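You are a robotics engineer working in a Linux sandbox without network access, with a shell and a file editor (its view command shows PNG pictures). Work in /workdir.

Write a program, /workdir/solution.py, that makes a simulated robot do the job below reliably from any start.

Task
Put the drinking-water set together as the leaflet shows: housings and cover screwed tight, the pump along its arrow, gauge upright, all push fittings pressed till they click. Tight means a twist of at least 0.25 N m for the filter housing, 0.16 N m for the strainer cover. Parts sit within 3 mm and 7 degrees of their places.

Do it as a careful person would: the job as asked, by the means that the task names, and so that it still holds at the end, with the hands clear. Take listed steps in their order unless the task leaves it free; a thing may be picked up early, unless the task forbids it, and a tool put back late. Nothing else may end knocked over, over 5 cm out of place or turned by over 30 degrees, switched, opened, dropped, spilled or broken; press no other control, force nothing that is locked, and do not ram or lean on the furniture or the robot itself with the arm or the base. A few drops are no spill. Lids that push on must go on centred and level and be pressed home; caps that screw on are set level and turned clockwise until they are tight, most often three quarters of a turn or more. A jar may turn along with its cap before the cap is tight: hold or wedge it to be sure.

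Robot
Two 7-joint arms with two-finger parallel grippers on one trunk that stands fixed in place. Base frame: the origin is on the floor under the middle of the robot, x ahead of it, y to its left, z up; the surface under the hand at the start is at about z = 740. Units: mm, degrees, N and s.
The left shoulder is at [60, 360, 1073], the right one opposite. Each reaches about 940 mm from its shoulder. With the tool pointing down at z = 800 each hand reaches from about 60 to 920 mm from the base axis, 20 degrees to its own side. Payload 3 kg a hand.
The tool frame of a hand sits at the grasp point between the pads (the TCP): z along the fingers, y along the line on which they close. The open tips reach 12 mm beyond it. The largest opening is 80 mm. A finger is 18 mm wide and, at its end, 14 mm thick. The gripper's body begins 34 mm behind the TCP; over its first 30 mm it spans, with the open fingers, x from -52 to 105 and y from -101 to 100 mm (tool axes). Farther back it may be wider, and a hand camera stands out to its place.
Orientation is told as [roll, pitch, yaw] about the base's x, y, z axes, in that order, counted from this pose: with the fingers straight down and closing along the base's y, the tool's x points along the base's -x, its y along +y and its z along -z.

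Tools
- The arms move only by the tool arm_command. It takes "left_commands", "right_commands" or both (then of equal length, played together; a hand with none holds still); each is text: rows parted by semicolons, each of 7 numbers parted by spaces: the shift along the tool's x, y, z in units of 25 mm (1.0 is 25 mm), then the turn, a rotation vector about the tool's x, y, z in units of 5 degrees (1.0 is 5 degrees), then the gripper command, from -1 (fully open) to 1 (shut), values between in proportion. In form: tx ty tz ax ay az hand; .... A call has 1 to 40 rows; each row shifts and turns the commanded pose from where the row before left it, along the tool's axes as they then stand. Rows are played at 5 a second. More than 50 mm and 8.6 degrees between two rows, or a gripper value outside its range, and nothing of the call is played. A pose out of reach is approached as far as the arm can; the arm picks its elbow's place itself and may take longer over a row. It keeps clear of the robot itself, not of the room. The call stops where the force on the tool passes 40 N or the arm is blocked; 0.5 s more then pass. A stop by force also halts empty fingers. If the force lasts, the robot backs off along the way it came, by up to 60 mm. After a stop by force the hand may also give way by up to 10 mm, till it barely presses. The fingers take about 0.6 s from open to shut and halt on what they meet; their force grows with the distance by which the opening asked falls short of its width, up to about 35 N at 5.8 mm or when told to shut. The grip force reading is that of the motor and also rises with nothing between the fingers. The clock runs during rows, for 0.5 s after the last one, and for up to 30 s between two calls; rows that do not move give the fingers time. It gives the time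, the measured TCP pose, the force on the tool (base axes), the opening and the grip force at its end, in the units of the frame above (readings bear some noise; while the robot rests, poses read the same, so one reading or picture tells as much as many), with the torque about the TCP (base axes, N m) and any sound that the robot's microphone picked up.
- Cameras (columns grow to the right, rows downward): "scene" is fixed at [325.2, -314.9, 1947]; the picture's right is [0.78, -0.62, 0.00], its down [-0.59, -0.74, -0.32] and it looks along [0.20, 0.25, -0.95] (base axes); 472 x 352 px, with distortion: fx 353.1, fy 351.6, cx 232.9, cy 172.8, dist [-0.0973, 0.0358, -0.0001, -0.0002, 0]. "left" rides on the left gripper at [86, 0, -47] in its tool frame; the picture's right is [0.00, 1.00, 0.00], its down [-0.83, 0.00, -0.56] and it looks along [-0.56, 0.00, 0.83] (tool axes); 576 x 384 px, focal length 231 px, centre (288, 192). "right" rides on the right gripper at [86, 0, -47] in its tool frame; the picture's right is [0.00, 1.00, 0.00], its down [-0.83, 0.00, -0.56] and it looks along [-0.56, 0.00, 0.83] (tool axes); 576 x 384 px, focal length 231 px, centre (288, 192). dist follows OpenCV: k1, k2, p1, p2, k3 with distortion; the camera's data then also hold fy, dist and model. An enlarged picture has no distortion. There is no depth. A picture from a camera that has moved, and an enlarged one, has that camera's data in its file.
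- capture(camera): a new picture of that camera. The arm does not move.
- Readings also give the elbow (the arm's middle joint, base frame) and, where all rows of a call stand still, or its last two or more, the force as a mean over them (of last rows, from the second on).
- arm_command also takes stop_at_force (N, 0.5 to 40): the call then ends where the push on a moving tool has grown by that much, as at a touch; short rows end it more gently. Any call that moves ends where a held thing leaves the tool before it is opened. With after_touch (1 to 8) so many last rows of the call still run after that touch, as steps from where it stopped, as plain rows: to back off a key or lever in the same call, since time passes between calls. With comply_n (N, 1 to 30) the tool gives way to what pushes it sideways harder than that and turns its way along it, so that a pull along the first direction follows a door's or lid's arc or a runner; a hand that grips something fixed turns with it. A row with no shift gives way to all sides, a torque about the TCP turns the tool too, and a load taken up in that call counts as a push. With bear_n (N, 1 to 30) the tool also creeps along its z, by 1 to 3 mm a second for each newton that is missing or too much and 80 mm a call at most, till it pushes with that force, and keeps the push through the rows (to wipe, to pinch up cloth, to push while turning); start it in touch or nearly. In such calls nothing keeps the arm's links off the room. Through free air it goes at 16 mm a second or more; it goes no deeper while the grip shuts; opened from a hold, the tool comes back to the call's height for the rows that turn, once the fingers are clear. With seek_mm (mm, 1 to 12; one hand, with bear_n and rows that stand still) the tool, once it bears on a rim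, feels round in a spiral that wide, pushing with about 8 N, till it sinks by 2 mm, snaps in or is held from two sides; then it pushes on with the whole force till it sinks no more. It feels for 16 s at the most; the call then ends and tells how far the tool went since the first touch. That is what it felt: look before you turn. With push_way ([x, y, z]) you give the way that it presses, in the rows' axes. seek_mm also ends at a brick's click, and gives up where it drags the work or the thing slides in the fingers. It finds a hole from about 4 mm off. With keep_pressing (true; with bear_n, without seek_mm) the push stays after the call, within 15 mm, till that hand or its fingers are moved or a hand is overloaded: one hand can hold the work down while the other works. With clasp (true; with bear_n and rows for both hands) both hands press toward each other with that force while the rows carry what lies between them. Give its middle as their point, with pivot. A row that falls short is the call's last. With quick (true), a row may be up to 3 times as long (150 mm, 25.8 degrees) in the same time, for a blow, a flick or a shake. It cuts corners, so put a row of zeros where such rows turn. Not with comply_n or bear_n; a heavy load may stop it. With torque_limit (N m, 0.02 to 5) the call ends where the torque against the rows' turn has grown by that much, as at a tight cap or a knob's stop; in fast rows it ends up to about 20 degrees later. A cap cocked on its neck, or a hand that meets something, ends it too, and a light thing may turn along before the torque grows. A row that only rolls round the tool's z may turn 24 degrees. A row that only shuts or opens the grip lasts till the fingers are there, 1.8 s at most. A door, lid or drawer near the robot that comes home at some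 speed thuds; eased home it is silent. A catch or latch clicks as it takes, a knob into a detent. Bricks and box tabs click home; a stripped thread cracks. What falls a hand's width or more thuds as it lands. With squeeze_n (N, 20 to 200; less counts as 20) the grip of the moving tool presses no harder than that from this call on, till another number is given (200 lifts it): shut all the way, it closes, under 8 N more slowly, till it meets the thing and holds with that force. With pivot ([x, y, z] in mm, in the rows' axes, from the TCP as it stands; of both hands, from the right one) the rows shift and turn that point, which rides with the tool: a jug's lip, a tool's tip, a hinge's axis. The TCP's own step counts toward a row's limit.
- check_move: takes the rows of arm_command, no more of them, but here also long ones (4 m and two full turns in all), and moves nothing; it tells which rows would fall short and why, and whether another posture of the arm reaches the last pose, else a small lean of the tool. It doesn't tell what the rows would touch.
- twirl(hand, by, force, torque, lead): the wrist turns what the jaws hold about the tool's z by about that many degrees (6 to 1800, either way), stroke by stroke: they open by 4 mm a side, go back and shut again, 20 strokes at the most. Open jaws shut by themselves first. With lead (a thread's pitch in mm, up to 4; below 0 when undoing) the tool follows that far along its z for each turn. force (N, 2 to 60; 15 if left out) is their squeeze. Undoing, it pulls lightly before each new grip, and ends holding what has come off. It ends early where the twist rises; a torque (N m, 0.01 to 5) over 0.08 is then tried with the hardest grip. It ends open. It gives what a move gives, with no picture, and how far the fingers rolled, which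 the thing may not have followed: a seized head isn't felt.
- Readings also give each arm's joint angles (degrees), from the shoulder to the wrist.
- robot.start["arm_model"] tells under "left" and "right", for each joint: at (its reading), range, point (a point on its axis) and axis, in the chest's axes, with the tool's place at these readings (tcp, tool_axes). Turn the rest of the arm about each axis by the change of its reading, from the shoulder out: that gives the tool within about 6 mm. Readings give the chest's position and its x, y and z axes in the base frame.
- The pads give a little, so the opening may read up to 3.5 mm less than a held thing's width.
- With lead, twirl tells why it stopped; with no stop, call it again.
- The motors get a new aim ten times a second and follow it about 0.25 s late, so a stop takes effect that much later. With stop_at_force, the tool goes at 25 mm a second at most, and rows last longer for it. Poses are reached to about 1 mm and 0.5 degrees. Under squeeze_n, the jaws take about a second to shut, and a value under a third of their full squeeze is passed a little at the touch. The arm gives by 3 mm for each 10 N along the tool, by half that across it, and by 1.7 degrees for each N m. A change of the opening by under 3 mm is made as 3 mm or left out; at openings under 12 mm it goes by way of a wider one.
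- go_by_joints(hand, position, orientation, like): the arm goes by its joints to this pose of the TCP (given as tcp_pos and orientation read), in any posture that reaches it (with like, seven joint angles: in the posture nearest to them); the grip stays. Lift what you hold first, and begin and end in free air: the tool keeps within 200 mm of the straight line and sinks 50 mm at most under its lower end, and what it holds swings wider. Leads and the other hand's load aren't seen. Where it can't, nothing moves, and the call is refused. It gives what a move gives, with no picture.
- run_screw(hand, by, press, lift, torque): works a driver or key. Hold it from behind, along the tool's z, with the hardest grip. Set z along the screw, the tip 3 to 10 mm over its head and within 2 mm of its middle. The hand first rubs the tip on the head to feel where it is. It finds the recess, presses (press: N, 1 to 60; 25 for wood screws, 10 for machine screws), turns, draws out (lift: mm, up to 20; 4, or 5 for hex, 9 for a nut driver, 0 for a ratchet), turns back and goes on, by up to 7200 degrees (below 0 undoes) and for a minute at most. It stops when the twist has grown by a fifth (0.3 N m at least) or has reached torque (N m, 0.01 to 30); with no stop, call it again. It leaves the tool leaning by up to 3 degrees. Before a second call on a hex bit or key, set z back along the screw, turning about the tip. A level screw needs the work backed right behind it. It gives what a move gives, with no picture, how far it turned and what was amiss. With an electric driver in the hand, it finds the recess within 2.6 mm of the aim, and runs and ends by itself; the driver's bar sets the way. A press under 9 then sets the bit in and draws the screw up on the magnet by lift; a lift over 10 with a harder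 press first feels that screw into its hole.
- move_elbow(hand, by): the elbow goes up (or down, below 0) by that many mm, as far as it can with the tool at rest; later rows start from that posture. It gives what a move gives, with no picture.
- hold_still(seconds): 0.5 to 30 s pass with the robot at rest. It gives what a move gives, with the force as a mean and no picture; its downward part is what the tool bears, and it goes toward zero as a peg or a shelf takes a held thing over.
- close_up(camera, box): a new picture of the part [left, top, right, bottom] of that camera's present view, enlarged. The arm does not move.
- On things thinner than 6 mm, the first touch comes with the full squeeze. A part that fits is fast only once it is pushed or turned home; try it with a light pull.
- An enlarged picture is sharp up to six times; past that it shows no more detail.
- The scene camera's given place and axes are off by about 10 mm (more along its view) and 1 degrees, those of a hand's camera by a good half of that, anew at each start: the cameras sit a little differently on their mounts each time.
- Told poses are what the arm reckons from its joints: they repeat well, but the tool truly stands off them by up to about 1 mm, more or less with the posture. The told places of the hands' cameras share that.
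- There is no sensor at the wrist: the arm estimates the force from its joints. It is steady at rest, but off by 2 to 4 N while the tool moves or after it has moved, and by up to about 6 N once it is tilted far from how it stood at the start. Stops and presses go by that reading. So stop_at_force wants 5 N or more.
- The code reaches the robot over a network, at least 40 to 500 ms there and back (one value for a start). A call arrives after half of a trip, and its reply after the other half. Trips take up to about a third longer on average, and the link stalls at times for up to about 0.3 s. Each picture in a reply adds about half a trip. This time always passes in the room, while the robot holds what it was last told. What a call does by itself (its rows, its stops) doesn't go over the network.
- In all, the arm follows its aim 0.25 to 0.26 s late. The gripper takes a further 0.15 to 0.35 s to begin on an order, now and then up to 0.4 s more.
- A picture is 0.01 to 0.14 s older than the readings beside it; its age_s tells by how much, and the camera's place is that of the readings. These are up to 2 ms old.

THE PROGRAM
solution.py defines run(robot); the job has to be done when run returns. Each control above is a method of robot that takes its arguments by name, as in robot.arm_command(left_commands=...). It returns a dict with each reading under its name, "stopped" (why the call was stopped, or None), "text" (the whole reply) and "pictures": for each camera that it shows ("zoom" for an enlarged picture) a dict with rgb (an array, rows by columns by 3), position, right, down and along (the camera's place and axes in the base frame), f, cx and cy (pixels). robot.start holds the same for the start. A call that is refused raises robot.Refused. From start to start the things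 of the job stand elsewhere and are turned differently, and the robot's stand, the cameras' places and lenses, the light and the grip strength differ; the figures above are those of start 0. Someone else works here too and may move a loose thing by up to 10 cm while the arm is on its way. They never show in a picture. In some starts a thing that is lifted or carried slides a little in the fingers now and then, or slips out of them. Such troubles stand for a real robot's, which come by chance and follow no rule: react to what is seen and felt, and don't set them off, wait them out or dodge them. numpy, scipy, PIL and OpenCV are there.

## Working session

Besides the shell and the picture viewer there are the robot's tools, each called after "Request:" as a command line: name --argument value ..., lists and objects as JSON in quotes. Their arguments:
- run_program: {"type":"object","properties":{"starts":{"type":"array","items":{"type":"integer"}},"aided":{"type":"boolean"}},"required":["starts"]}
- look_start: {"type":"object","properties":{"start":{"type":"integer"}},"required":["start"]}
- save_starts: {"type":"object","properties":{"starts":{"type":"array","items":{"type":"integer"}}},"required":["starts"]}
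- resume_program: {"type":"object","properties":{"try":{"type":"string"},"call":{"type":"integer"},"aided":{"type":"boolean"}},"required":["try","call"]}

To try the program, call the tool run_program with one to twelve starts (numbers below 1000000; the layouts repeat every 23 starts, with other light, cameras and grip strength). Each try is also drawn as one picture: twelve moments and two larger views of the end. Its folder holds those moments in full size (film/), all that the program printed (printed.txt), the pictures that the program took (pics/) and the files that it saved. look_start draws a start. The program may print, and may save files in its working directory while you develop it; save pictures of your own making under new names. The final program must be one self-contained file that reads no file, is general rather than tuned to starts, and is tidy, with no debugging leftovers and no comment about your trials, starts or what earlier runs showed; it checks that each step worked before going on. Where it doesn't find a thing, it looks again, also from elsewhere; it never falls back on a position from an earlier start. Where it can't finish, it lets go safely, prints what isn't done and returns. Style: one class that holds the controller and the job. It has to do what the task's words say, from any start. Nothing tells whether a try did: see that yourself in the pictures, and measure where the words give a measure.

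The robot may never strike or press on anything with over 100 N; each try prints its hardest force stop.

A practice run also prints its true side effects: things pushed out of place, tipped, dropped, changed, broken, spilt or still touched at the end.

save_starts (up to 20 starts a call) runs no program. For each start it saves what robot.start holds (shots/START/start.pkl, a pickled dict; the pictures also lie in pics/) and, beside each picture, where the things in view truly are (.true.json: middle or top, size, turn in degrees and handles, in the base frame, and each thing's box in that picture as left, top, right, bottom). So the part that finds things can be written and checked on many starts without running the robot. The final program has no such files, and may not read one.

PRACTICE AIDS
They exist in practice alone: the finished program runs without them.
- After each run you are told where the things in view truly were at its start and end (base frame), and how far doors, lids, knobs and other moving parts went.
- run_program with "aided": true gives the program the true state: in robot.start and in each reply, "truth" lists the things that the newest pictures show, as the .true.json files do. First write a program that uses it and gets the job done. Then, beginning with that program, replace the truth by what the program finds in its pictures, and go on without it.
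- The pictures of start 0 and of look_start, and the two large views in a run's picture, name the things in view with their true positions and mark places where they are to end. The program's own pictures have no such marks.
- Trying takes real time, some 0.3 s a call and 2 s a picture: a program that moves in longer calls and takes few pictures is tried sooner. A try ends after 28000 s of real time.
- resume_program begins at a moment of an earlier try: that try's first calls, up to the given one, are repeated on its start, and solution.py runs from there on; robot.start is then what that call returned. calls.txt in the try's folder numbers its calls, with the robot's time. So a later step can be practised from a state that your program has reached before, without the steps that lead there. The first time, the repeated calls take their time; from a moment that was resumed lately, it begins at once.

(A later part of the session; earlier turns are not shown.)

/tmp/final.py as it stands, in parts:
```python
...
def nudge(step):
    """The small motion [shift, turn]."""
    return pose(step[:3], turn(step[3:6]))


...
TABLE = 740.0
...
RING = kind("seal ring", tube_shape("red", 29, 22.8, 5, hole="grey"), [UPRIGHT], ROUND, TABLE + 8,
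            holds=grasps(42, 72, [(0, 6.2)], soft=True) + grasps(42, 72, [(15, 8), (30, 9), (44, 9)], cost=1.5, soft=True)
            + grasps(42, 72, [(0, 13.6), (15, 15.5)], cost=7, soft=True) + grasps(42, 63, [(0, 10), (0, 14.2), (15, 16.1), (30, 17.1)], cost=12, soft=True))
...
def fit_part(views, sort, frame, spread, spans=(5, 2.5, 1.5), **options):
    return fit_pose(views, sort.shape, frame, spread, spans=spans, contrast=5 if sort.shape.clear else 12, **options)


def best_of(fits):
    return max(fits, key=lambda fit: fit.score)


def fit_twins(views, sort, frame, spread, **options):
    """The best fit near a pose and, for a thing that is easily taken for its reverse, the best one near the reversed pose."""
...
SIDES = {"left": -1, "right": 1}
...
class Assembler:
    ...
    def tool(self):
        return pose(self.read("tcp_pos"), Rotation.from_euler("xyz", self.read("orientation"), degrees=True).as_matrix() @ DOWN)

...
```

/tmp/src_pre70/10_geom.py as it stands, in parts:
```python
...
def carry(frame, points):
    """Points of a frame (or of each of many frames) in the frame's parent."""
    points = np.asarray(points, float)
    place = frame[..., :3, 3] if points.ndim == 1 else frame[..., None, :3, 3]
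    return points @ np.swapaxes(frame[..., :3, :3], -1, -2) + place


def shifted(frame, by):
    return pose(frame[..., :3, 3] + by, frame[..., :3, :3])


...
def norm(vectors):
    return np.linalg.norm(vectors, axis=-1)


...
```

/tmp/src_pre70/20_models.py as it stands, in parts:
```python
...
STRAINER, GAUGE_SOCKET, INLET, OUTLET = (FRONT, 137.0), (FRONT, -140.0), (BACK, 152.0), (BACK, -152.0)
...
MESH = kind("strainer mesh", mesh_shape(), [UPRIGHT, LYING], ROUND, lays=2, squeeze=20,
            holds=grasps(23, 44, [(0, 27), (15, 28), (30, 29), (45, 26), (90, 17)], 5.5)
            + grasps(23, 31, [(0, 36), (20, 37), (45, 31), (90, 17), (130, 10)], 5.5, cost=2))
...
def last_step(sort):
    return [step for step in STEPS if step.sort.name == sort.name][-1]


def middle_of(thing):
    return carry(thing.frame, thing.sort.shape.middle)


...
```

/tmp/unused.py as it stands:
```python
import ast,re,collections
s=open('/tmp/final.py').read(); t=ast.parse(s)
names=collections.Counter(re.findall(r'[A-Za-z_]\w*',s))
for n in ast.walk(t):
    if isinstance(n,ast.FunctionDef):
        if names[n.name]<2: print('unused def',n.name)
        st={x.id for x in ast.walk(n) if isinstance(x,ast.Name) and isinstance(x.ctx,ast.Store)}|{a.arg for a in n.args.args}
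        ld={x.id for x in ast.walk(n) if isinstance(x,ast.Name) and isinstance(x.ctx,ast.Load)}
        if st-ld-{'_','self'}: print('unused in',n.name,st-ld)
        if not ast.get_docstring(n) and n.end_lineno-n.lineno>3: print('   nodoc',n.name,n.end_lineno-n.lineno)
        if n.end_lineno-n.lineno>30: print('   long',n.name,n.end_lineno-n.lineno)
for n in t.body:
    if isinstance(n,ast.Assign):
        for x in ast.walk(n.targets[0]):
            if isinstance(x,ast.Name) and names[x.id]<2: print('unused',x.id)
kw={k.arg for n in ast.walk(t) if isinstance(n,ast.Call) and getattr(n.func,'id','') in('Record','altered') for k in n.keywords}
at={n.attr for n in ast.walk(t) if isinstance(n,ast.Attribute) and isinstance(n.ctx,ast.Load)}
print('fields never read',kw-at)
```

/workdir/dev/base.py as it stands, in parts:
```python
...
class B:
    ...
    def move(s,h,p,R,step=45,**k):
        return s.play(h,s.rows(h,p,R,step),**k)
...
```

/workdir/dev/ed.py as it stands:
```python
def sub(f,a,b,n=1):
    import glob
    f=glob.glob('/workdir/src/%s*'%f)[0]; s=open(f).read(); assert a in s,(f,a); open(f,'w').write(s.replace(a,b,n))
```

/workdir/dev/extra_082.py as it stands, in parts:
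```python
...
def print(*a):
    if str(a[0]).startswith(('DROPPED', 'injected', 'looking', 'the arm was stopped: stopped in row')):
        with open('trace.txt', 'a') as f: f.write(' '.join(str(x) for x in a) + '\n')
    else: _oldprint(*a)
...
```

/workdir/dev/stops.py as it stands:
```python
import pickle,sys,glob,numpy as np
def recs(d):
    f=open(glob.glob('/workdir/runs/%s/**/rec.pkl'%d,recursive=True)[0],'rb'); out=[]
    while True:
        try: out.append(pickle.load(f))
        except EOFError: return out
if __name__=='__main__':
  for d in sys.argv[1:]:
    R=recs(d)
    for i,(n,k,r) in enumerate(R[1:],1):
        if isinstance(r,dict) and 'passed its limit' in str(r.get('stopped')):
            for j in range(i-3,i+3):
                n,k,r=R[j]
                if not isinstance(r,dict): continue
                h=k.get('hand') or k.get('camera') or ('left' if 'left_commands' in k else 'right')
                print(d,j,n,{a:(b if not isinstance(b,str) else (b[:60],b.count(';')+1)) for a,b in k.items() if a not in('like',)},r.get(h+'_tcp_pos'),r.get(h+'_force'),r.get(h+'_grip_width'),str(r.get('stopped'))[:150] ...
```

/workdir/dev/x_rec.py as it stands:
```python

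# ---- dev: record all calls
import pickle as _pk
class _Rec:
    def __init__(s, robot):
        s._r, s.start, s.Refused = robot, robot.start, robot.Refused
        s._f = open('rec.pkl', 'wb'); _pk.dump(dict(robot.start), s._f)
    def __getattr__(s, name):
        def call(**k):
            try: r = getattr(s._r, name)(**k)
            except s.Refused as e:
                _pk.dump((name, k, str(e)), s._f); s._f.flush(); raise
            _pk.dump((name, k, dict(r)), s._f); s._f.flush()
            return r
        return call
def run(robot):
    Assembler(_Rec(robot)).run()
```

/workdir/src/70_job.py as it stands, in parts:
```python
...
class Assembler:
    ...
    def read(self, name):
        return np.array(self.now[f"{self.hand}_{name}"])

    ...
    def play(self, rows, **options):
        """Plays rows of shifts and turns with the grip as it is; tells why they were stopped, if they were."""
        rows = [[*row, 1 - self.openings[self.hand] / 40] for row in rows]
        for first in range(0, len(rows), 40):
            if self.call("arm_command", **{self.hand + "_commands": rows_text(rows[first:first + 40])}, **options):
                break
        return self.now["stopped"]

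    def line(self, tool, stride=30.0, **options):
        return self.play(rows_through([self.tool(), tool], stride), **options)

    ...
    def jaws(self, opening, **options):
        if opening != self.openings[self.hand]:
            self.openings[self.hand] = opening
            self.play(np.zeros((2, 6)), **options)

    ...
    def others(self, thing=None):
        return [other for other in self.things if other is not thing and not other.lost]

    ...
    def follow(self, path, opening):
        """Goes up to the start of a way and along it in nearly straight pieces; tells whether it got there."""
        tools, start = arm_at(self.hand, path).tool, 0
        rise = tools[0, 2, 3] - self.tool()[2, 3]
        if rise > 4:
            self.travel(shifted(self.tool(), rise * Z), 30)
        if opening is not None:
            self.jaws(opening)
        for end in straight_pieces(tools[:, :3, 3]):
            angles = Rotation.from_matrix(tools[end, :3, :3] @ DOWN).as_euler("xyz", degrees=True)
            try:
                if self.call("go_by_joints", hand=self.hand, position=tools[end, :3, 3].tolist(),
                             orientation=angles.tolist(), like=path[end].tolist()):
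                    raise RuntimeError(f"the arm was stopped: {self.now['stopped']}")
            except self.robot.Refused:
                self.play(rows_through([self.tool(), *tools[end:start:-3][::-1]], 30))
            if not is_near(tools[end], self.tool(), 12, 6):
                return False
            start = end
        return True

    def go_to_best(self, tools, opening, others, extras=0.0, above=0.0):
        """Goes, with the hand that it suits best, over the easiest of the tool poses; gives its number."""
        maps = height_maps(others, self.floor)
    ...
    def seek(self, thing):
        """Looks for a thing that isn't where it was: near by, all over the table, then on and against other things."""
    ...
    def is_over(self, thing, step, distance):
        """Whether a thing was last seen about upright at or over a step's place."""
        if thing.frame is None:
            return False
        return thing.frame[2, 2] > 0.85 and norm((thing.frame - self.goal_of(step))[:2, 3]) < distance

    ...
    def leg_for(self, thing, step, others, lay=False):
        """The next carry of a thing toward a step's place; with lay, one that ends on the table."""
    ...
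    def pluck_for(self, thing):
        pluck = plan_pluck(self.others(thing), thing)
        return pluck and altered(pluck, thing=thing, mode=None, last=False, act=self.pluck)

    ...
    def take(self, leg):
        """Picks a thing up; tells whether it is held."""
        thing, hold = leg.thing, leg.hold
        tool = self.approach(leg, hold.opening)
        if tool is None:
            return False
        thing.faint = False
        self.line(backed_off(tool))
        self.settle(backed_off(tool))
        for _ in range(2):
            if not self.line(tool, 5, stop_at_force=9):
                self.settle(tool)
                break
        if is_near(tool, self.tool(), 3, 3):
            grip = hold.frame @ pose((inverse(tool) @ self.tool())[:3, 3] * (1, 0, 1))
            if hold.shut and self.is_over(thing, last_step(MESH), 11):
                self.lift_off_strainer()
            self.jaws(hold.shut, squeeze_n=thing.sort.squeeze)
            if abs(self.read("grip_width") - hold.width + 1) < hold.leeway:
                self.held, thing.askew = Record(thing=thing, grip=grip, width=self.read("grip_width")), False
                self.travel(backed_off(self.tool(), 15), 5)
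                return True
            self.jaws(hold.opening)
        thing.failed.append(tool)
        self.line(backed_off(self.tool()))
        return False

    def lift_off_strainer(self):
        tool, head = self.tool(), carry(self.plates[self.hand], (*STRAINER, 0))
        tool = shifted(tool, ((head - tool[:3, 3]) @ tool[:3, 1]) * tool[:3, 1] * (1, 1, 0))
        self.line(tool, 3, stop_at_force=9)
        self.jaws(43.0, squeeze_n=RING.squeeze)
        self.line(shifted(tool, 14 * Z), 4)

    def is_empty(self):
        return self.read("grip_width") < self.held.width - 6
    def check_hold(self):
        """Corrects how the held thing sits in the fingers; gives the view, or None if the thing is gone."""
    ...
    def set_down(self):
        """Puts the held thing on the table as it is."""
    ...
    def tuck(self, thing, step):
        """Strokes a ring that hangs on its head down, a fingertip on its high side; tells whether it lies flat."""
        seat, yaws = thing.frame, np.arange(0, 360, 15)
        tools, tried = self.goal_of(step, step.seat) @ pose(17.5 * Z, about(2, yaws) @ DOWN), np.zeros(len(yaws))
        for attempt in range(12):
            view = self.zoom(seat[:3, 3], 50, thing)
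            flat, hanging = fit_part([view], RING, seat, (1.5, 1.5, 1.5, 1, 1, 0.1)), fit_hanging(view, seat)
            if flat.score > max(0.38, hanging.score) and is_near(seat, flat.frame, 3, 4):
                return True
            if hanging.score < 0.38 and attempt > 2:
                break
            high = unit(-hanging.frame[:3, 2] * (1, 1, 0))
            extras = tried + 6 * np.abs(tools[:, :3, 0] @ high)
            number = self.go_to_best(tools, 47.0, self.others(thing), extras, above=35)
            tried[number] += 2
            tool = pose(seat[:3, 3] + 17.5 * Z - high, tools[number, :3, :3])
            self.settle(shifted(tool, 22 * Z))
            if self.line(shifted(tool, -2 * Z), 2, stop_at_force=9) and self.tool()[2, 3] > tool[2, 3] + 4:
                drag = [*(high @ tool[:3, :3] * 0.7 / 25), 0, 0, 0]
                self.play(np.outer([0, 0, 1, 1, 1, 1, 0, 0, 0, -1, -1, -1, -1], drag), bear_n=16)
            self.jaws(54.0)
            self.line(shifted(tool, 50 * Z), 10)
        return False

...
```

```bash
cd /workdir; python3 - <<'EOF'
import sys; sys.path.insert(0,'/workdir/dev')
from ed import sub
sub('70','''# Ways in which a thing may have slid or swung between the pads, in the tool's axes.
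SLIDES = np.array([(x, 0, z, 0, 0, 0) for x, z in ((0, 0), (8, 0), (-8, 0), (0, 8), (-5, 15), (-14, 7))]
                  + [(0, 0, 0, 0, lean, 0) for lean in (12, -12)])
''','')
sub('40','''"clear", "paper", "steel"]
''','''"clear", "paper", "steel"]
# Ways in which a thing may have slid or swung between the pads, in the tool's axes.
SLIDES = np.array([(x, 0, z, 0, 0, 0) for x, z in ((0, 0), (8, 0), (-8, 0), (0, 8), (-5, 15), (-14, 7))]
                  + [(0, 0, 0, 0, lean, 0) for lean in (12, -12)])
''')
sub('40','''def fit_hanging(view, seat):''','''def fit_held(view, sort, tool, in_hand, lead):
    """The best fit of a held thing: as it was taken, slid in the fingers, or reversed, against which lead speaks."""
    options = dict(axes=tool[:3, :3], pivot=tool[:3, 3])
    skew, slides = (1, SLIDES[:3]) if sort is RING else (4, SLIDES)
    firm = fit_twins([view], sort, tool @ in_hand, (1.2, 0.7, 1.2, 0.5, 1, 0.5),
                     spans=(3, 2, 1.5), guesses=100, **options)
    slid = best_of(fit_part([view], sort, tool @ nudge(slide) @ in_hand, (5, 0.7, 5, skew, 7, skew),
                            spans=(10, 5, 2.5, 1.5), guesses=1500, **options) for slide in slides)
    return (firm[0], slid, firm[-1])[np.argmax([firm[0].score, slid.score - 0.055, firm[-1].score - 0.04 - lead])]


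def fit_hanging(view, seat):''')
sub('70','''        side, views = SIDES[hand], []
        sights = [((500, middle[1] - 20 * side, TABLE), 10, 8, 390), ((500, middle[1] - 380 * side, TABLE), 0, 5, 420),
                  ((800, middle[1] - 380 * side, TABLE), 0, 32, 470), ((820, middle[1] - 80 * side, TABLE), 12, 30, 440),
''','''        side, y, views = SIDES[hand], middle[1], []
        sights = [((500, y - 20 * side, TABLE), 10, 8, 390), ((500, y - 380 * side, TABLE), 0, 5, 420),
                  ((800, y - 380 * side, TABLE), 0, 32, 470), ((820, y - 80 * side, TABLE), 12, 30, 440),
''')
sub('70','"""Pushes harder and harder till there is a click; tells whether the fingertips met the part and stayed on it."""','"""Pushes ever harder till there is a click; tells whether the fingertips met the part and stayed on it."""')
EOF
awk 'length>120{print FILENAME": "FNR": "length}' src/*.py; cat src/*.py > /tmp/final.py; python3 /tmp/unused.py; python3 -m pyflakes /tmp/final.py 2>&1 | head
mkdir -p /tmp/w; cd /tmp/w; export OMP_NUM_THREADS=1; rm -rf /tmp/src_chk; cp -r /workdir/src /tmp/src_chk
(python3 /workdir/dev/play.py /tmp/src_chk 081_start162 081_start164 081_start179 > /tmp/p1.txt 2>&1 &) ; python3 /workdir/dev/play.py /tmp/src_chk 082_start2 > /tmp/p2.txt 2>&1; cat /tmp/p1.txt /tmp/p2.txt
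```

```text
   nodoc pose 4
   nodoc along_circle 4
   nodoc pump_shape 7
   nodoc link_shape 7
   nodoc gauge_shape 7
   long search 40
   long odd_pick 35
   nodoc layer 8
unused def __init__
   nodoc __init__ 5
   nodoc lift_off_strainer 5
fields never read {None}
python3.13: No module named pyflakes
082_start2 same 1678 not done: seal ring 243s
```

```bash
cd /tmp/w; export OMP_NUM_THREADS=1; (python3 /workdir/dev/play.py /tmp/src_chk 082_start22 > /tmp/p3.txt 2>&1 &) ; python3 /workdir/dev/play.py /tmp/src_chk 082_start6 > /tmp/p4.txt 2>&1; sleep 60; cat /tmp/p1.txt /tmp/p3.txt /tmp/p4.txt; df -h /workdir | tail -1; du -sh /workdir/runs/081_start162; ls /workdir/runs/081_start162; cat /workdir/dev/stops.py /workdir/dev/tplay.py
```

```text
081_start162 same 804 the set is together 97s
081_start164 same 975 the set is together 124s
081_start179 same 837 the set is together 100s
082_start6 same 1174 the set is together 221s
/dev/vda        252G  5.6G   76G   7% /
85M	/workdir/runs/081_start162
calls.txt
film
film.png
pics
printed.txt
rec.pkl
solution.py
import pickle,sys,glob,numpy as np
def recs(d):
    f=open(glob.glob('/workdir/runs/%s/**/rec.pkl'%d,recursive=True)[0],'rb'); out=[]
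    while True:
        try: out.append(pickle.load(f))
        except EOFError: return out
if __name__=='__main__':
  for d in sys.argv[1:]:
    R=recs(d)
    for i,(n,k,r) in enumerate(R[1:],1):
        if isinstance(r,dict) and 'passed its limit' in str(r.get('stopped')):
            for j in range(i-3,i+3):
                n,k,r=R[j]
                if not isinstance(r,dict): continue
                h=k.get('hand') or k.get('camera') or ('left' if 'left_commands' in k else 'right')
                print(d,j,n,{a:(b if not isinstance(b,str) else (b[:60],b.count(';')+1)) for a,b in k.items() if a not in('like',)},r.get(h+'_tcp_pos'),r.get(h+'_force'),r.get(h+'_grip_width'),str(r.get('stopped'))[:150])
"""tplay.py SRCDIR rundir maxcall: traced replay into /tmp/tp_<rundir>/"""
import sys,os; sys.path.insert(0,'/workdir/dev')
from play import *
d=sys.argv[2]; x=glob.glob('/workdir/dev/extra_%s.py'%d[:3])
os.system('rm -rf /tmp/tp_%s; mkdir -p /tmp/tp_%s'%(d,d))
g=code(sys.argv[1],open('/workdir/dev/trace.py').read()+'RESUME=""\nUNTIL=99\n'+(open(x[0]).read().replace('_N=[0]','') if x else ''))
os.chdir('/tmp/tp_'+d)
try: g['run'](Fake(recs(d)[:int(sys.argv[3])]))
except Diverged as e: print(e)
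```

```bash
cd /workdir; cat /tmp/p3.txt; cp -r src dev/src_083a; python3 - <<'EOF'
import sys; sys.path.insert(0,'/workdir/dev')
from ed import sub
sub('70','''            if hold.shut and self.is_over(thing, last_step(MESH), 11):
                self.lift_off_strainer()
''','')
sub('70','''    def lift_off_strainer(self):
        tool, head = self.tool(), carry(self.plates[self.hand], (*STRAINER, 0))
        tool = shifted(tool, ((head - tool[:3, 3]) @ tool[:3, 1]) * tool[:3, 1] * (1, 1, 0))
        self.line(tool, 3, stop_at_force=9)
        self.jaws(43.0, squeeze_n=RING.squeeze)
        self.line(shifted(tool, 14 * Z), 4)

''','')
sub('70','''                return True
            self.jaws(hold.opening)
''','''                return True
            if self.read("grip_width") > 3:
                self.jaws(hold.opening)
''')
sub('70','''"""Picks a thing up; tells whether it is held."""''','''"""Picks a thing up; tells whether it is held. Jaws that have shut on nothing open only up in free air."""''')
sub('70','''            self.jaws(54.0)
''','''            self.line(shifted(self.tool(), 4 * Z))
            self.jaws(54.0)
''')
EOF
python3 dev/stops.py 081_start162 081_start164 082_start22 | cut -c1-330
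```

```text
081_start162 60 arm_command {'right_commands': ('-0.0140 -0.0017 0.4025 0.0222 0.0104 -0.0181 -0.1750; -0.014', 2)} [712.0, -187.6, 816.1] [-1.4, 1.0, 0.7] 47.0 None
081_start162 61 arm_command {'right_commands': ('-0.0182 0.0739 0.4628 -0.0559 -0.0393 0.0638 -0.1750', 1)} [710.8, -186.3, 804.3] [0.1, -0.4, 0.4] 47.0 None
081_start162 62 arm_command {'right_commands': ('0.0005 0.0001 0.0793 0.0020 0.0017 -0.0030 -0.1750; 0.0005 0', 12), 'stop_at_force': 9} [710.5, -186.7, 781.2] [-1.4, 0.8, 3.9] 47.0 None
081_start162 63 arm_command {'right_commands': ('0.0000 0.0000 0.0000 0.0000 0.0000 0.0000 -0.3500; 0.0000 0.', 2)} [710.3, -186.9, 781.3] [-1.1, 2.1, 0.8] 53.9 stopped in row 1 (right hand): the force on the tool passed its limit at 40 N (the readings are from after the stop); the commanded pose is now the me
081_start162 64 arm_command {'right_commands': ('-0.0036 0.0005 -0.3415 0.0007 0.0001 -0.0094 -0.3500; -0.003', 6)} [711.6, -184.8, 831.8] [-0.6, 0.6, -0.9] 54.0 None
081_start162 65 close_up {'camera': ('right', 1), 'box': [165, 116, 401, 274]} None None None None
081_start164 266 arm_command {'left_commands': ('0.0354 -0.0018 0.0362 -0.0335 0.0143 -0.0091 1.0000', 1)} [711.8, -62.6, 878.2] [-1.3, -2.0, -0.7] 54.6 None
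081_start164 267 arm_command {'left_commands': ('-0.0169 -0.0176 0.0026 0.0000 0.0142 0.0057 1.0000', 1)} [711.7, -62.7, 877.8] [-0.8, -1.6, -0.1] 54.6 None
081_start164 268 arm_command {'left_commands': ('-0.0247 -0.0134 -0.0121 0.0197 -0.0853 -0.0398 1.0000', 1)} [710.4, -62.9, 879.0] [0.4, -0.3, -1.4] 54.6 None
081_start164 269 arm_command {'left_commands': ('0.0525 -0.0003 0.0577 0.0000 0.0000 0.0000 1.0000; 0.0525 -0', 9), 'stop_at_force': 7} [712.0, -62.1, 866.4] [-0.6, -0.9, 0.5] 54.6 stopped in row 9 (left hand): the force on the tool passed its limit at 55 N (the readings are from after the stop); the commanded pose is now the me
081_start164 270 arm_command {'left_commands': ('0.0000 0.0000 0.0000 0.0000 0.0000 0.0000 -0.6250; 0.0000 0.', 2)} [712.0, -62.2, 866.4] [-1.3, -1.0, 0.3] 64.6 None
081_start164 271 arm_command {'left_commands': ('0.0723 -0.0004 0.0765 0.0000 0.0000 0.0000 -0.6250; 0.0723 -', 2), 'stop_at_force': 9} [711.8, -62.0, 861.2] [-1.2, -0.3, 0.5] 64.6 None
082_start22 318 arm_command {'right_commands': ('-0.0176 -0.0187 0.0358 -0.0431 -0.0176 -0.0119 -0.6866', 1)} [872.8, -44.6, 756.5] [1.9, 5.2, -1.5] 67.0 None
082_start22 319 arm_command {'right_commands': ('0.0261 -0.0031 -0.0219 0.0884 -0.0378 -0.0280 -0.6866', 1)} [873.5, -43.9, 757.3] [2.8, 4.7, -1.9] 67.0 None
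082_start22 320 arm_command {'right_commands': ('0.0000 0.0000 0.0000 0.0000 0.0000 0.0000 1.0000; 0.0000 0.0', 2), 'squeeze_n': 200} [873.4, -44.3, 757.0] [3.5, 4.1, -1.6] 0.0 None
082_start22 321 arm_command {'right_commands': ('0.0000 0.0000 0.0000 0.0000 0.0000 0.0000 -0.6866; 0.0000 0.', 2)} [872.5, -42.9, 756.1] [-5.0, 0.4, 4.4] 67.3 stopped in row 1 (right hand): the force on the tool passed its limit at 394 N (the readings are from after the stop); the commanded pose is now the m
082_start22 322 arm_command {'right_commands': ('0.3966 0.0000 -0.5768 0.0000 0.0000 0.0000 -0.6866; 0.3966 0', 2)} [873.4, -44.5, 792.2] [1.7, 3.0, -2.3] 67.0 None
082_start22 323 arm_command {'right_commands': ('0.6136 -0.0202 -0.8892 0.0000 0.0000 0.0000 -0.6866; 0.6136 ', 3)} [873.6, -44.4, 873.5] [0.6, 4.0, -0.9] 67.0 None
```

```bash
cd /workdir; cat /tmp/p3.txt; python3 - <<'EOF'
import sys; sys.path.insert(0,'/workdir/dev')
from ed import sub
sub('70','''        faint: it shows badly from close by; askew: it leans on something; lead: how much better it has fitted than
        its reverse; failed: tool poses from which it couldn't be taken; doubts: extra costs of its modes.
''','''        faint: it shows badly from close by; askew: it leans on something; lead: how much better it has fitted than
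        its reverse; stuck: how often in a row it has stayed behind; failed: tool poses from which it couldn't be
        taken; doubts: extra costs of its modes.
''')
sub('70','lead=0.0, failed=[], doubts','lead=0.0, stuck=0, failed=[], doubts')
sub('70','''        legs = [self.leg_for(thing, step, self.others(thing), lay) for thing in things]
        if any(legs):''','''        for thing in things:
            if thing.stuck > 1 and (pluck := self.pluck_for(thing)):
                return pluck
        legs = [self.leg_for(thing, step, self.others(thing), lay) for thing in things]
        if any(legs):''')
sub('70','''        if self.take(move):
            self.set_down()''','''        move.thing.stuck = 0
        if self.take(move):
            self.set_down()''')
sub('70','''        try:
            return move.act(move)
        except RuntimeError as mishap:
            print(mishap)
        self.play(np.zeros((3, 6)))
        if self.held and self.check_hold():
            move.thing.doubts[move.mode] += 4
            self.set_down()
            return False
        self.held = None
        self.seek(move.thing)
        if move.last and self.is_over(move.thing, move.step, 20 if move.thing.lost else 5):
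            move.thing.frame = move.target
            return True
        return False
''','''        thing, start = move.thing, middle_of(move.thing)
        try:
            return move.act(move)
        except RuntimeError as mishap:
            print(mishap)
        self.play(np.zeros((3, 6)))
        if self.held and self.check_hold():
            thing.doubts[move.mode] += 4
            self.set_down()
            return False
        self.held = None
        self.seek(thing)
        thing.stuck = thing.stuck + 1 if norm(middle_of(thing) - start) < 20 else 0
        if move.last and self.is_over(thing, move.step, 20 if thing.lost else 5):
            thing.frame = move.target
            return True
        return False
''')
EOF
grep -n "DROPS=\|SALT=" dev/extra_082.py; cat runs/082_start2/printed.txt | head -40; cat runs/082_start2/trace.txt | head -30;  cat runs/082_start22/printed.txt | head -40; cat runs/082_start22/trace.txt | head -30
```

```text
43:DROPS={'ring':(0.5,1,'plate'),'gauge':(1,1,'table'),'mesh':(1,1,'plate'),'blue':(1,1,'plate'),'black':(0.6,1,'table')}
44:SALT=5
seal ring: in place
seal ring: in place
stopped: GAVE UP the seal ring can't be brought to its place
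white cartridge: in place
black cartridge: in place
orange cartridge: in place
filter housing: in place
filter housing: in place
filter housing: in place
strainer mesh: in place
strainer cover: in place
pump: in place
link pipe: in place
link pipe: in place
blue hose tail: in place
green hose tail: in place
gauge: in place
not done: seal ring
looking for the seal ring
looking for the seal ring
looking for the seal ring
looking for the seal ring
looking for the seal ring
DROPPED seal ring [709.27710787 102.15881257 818.53214757] c=0
injected
looking for the seal ring
the arm was stopped: stopped in row 2 (left hand): the held thing left the tool; the commanded pose is now the measured one
looking for the seal ring
the arm was stopped: stopped in row 2 (left hand): the held thing left the tool; the commanded pose is now the measured one
looking for the seal ring
the arm was stopped: stopped in row 2 (left hand): the held thing left the tool; the commanded pose is now the measured one
looking for the seal ring
the arm was stopped: stopped in row 3 (left hand): the held thing left the tool; the commanded pose is now the measured one
looking for the seal ring
the arm was stopped: stopped in row 2 (left hand): the held thing left the tool; the commanded pose is now the measured one
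looking for the seal ring
the arm was stopped: stopped in row 2 (left hand): the held thing left the tool; the commanded pose is now the measured one
looking for the seal ring
the arm was stopped: stopped in row 3 (left hand): the held thing left the tool; the commanded pose is now the measured one
looking for the seal ring
the arm was stopped: stopped in row 2 (left hand): the held thing left the tool; the commanded pose is now the measured one
looking for the seal ring
the arm was stopped: stopped in row 3 (left hand): the held thing left the tool; the commanded pose is now the measured one
looking for the seal ring
the arm was stopped: stopped in row 2 (left hand): the held thing left the tool; the commanded pose is now the measured one
looking for the seal ring
the arm was stopped: stopped in row 3 (left hand): the held thing left the tool; the commanded pose is now the measured one
looking for the seal ring
seal ring: in place
seal ring: in place
stopped: GAVE UP there is no way to fetch the seal ring
white cartridge: in place
black cartridge: in place
orange cartridge: in place
filter housing: in place
filter housing: in place
filter housing: in place
strainer mesh: in place
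strainer cover: in place
pump: in place
link pipe: in place
link pipe: in place
blue hose tail: in place
green hose tail: in place
gauge: in place
not done: seal ring
DROPPED seal ring [751.02757377 -27.97602413 837.00054246] c=0
injected
looking for the seal ring
DROPPED seal ring [754.46308112 -23.71129654 838.87562206] c=0
injected
looking for the seal ring
looking for the seal ring
looking for the seal ring
looking for the seal ring
looking for the seal ring
DROPPED black cartridge [673.24155218 247.46849671 820.99938928] c=0
injected
looking for the black cartridge
DROPPED strainer mesh [690.23229676 -20.27260304 850.44460576] c=0
injected
looking for the strainer mesh
looking for the strainer mesh
DROPPED blue hose tail [655.72545202  21.13171371 857.40748976] c=0
injected
looking for the blue hose tail
DROPPED gauge [ 670.62570619 -471.94398688  827.3529877 ] c=0
injected
looking for the gauge
```

```bash
cd /workdir; ps aux | grep play.py | head -3; cat /tmp/p3.txt; cat src/*.py dev/x_rec.py > solution.py; python3 -c "import ast;ast.parse(open('solution.py').read())"; awk 'length>120{print FILENAME": "FNR": "length}' src/*.py
```

```text
agent    10409  0.0  0.0   4320  2624 ?        S    06:07   0:00 grep play.py
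```

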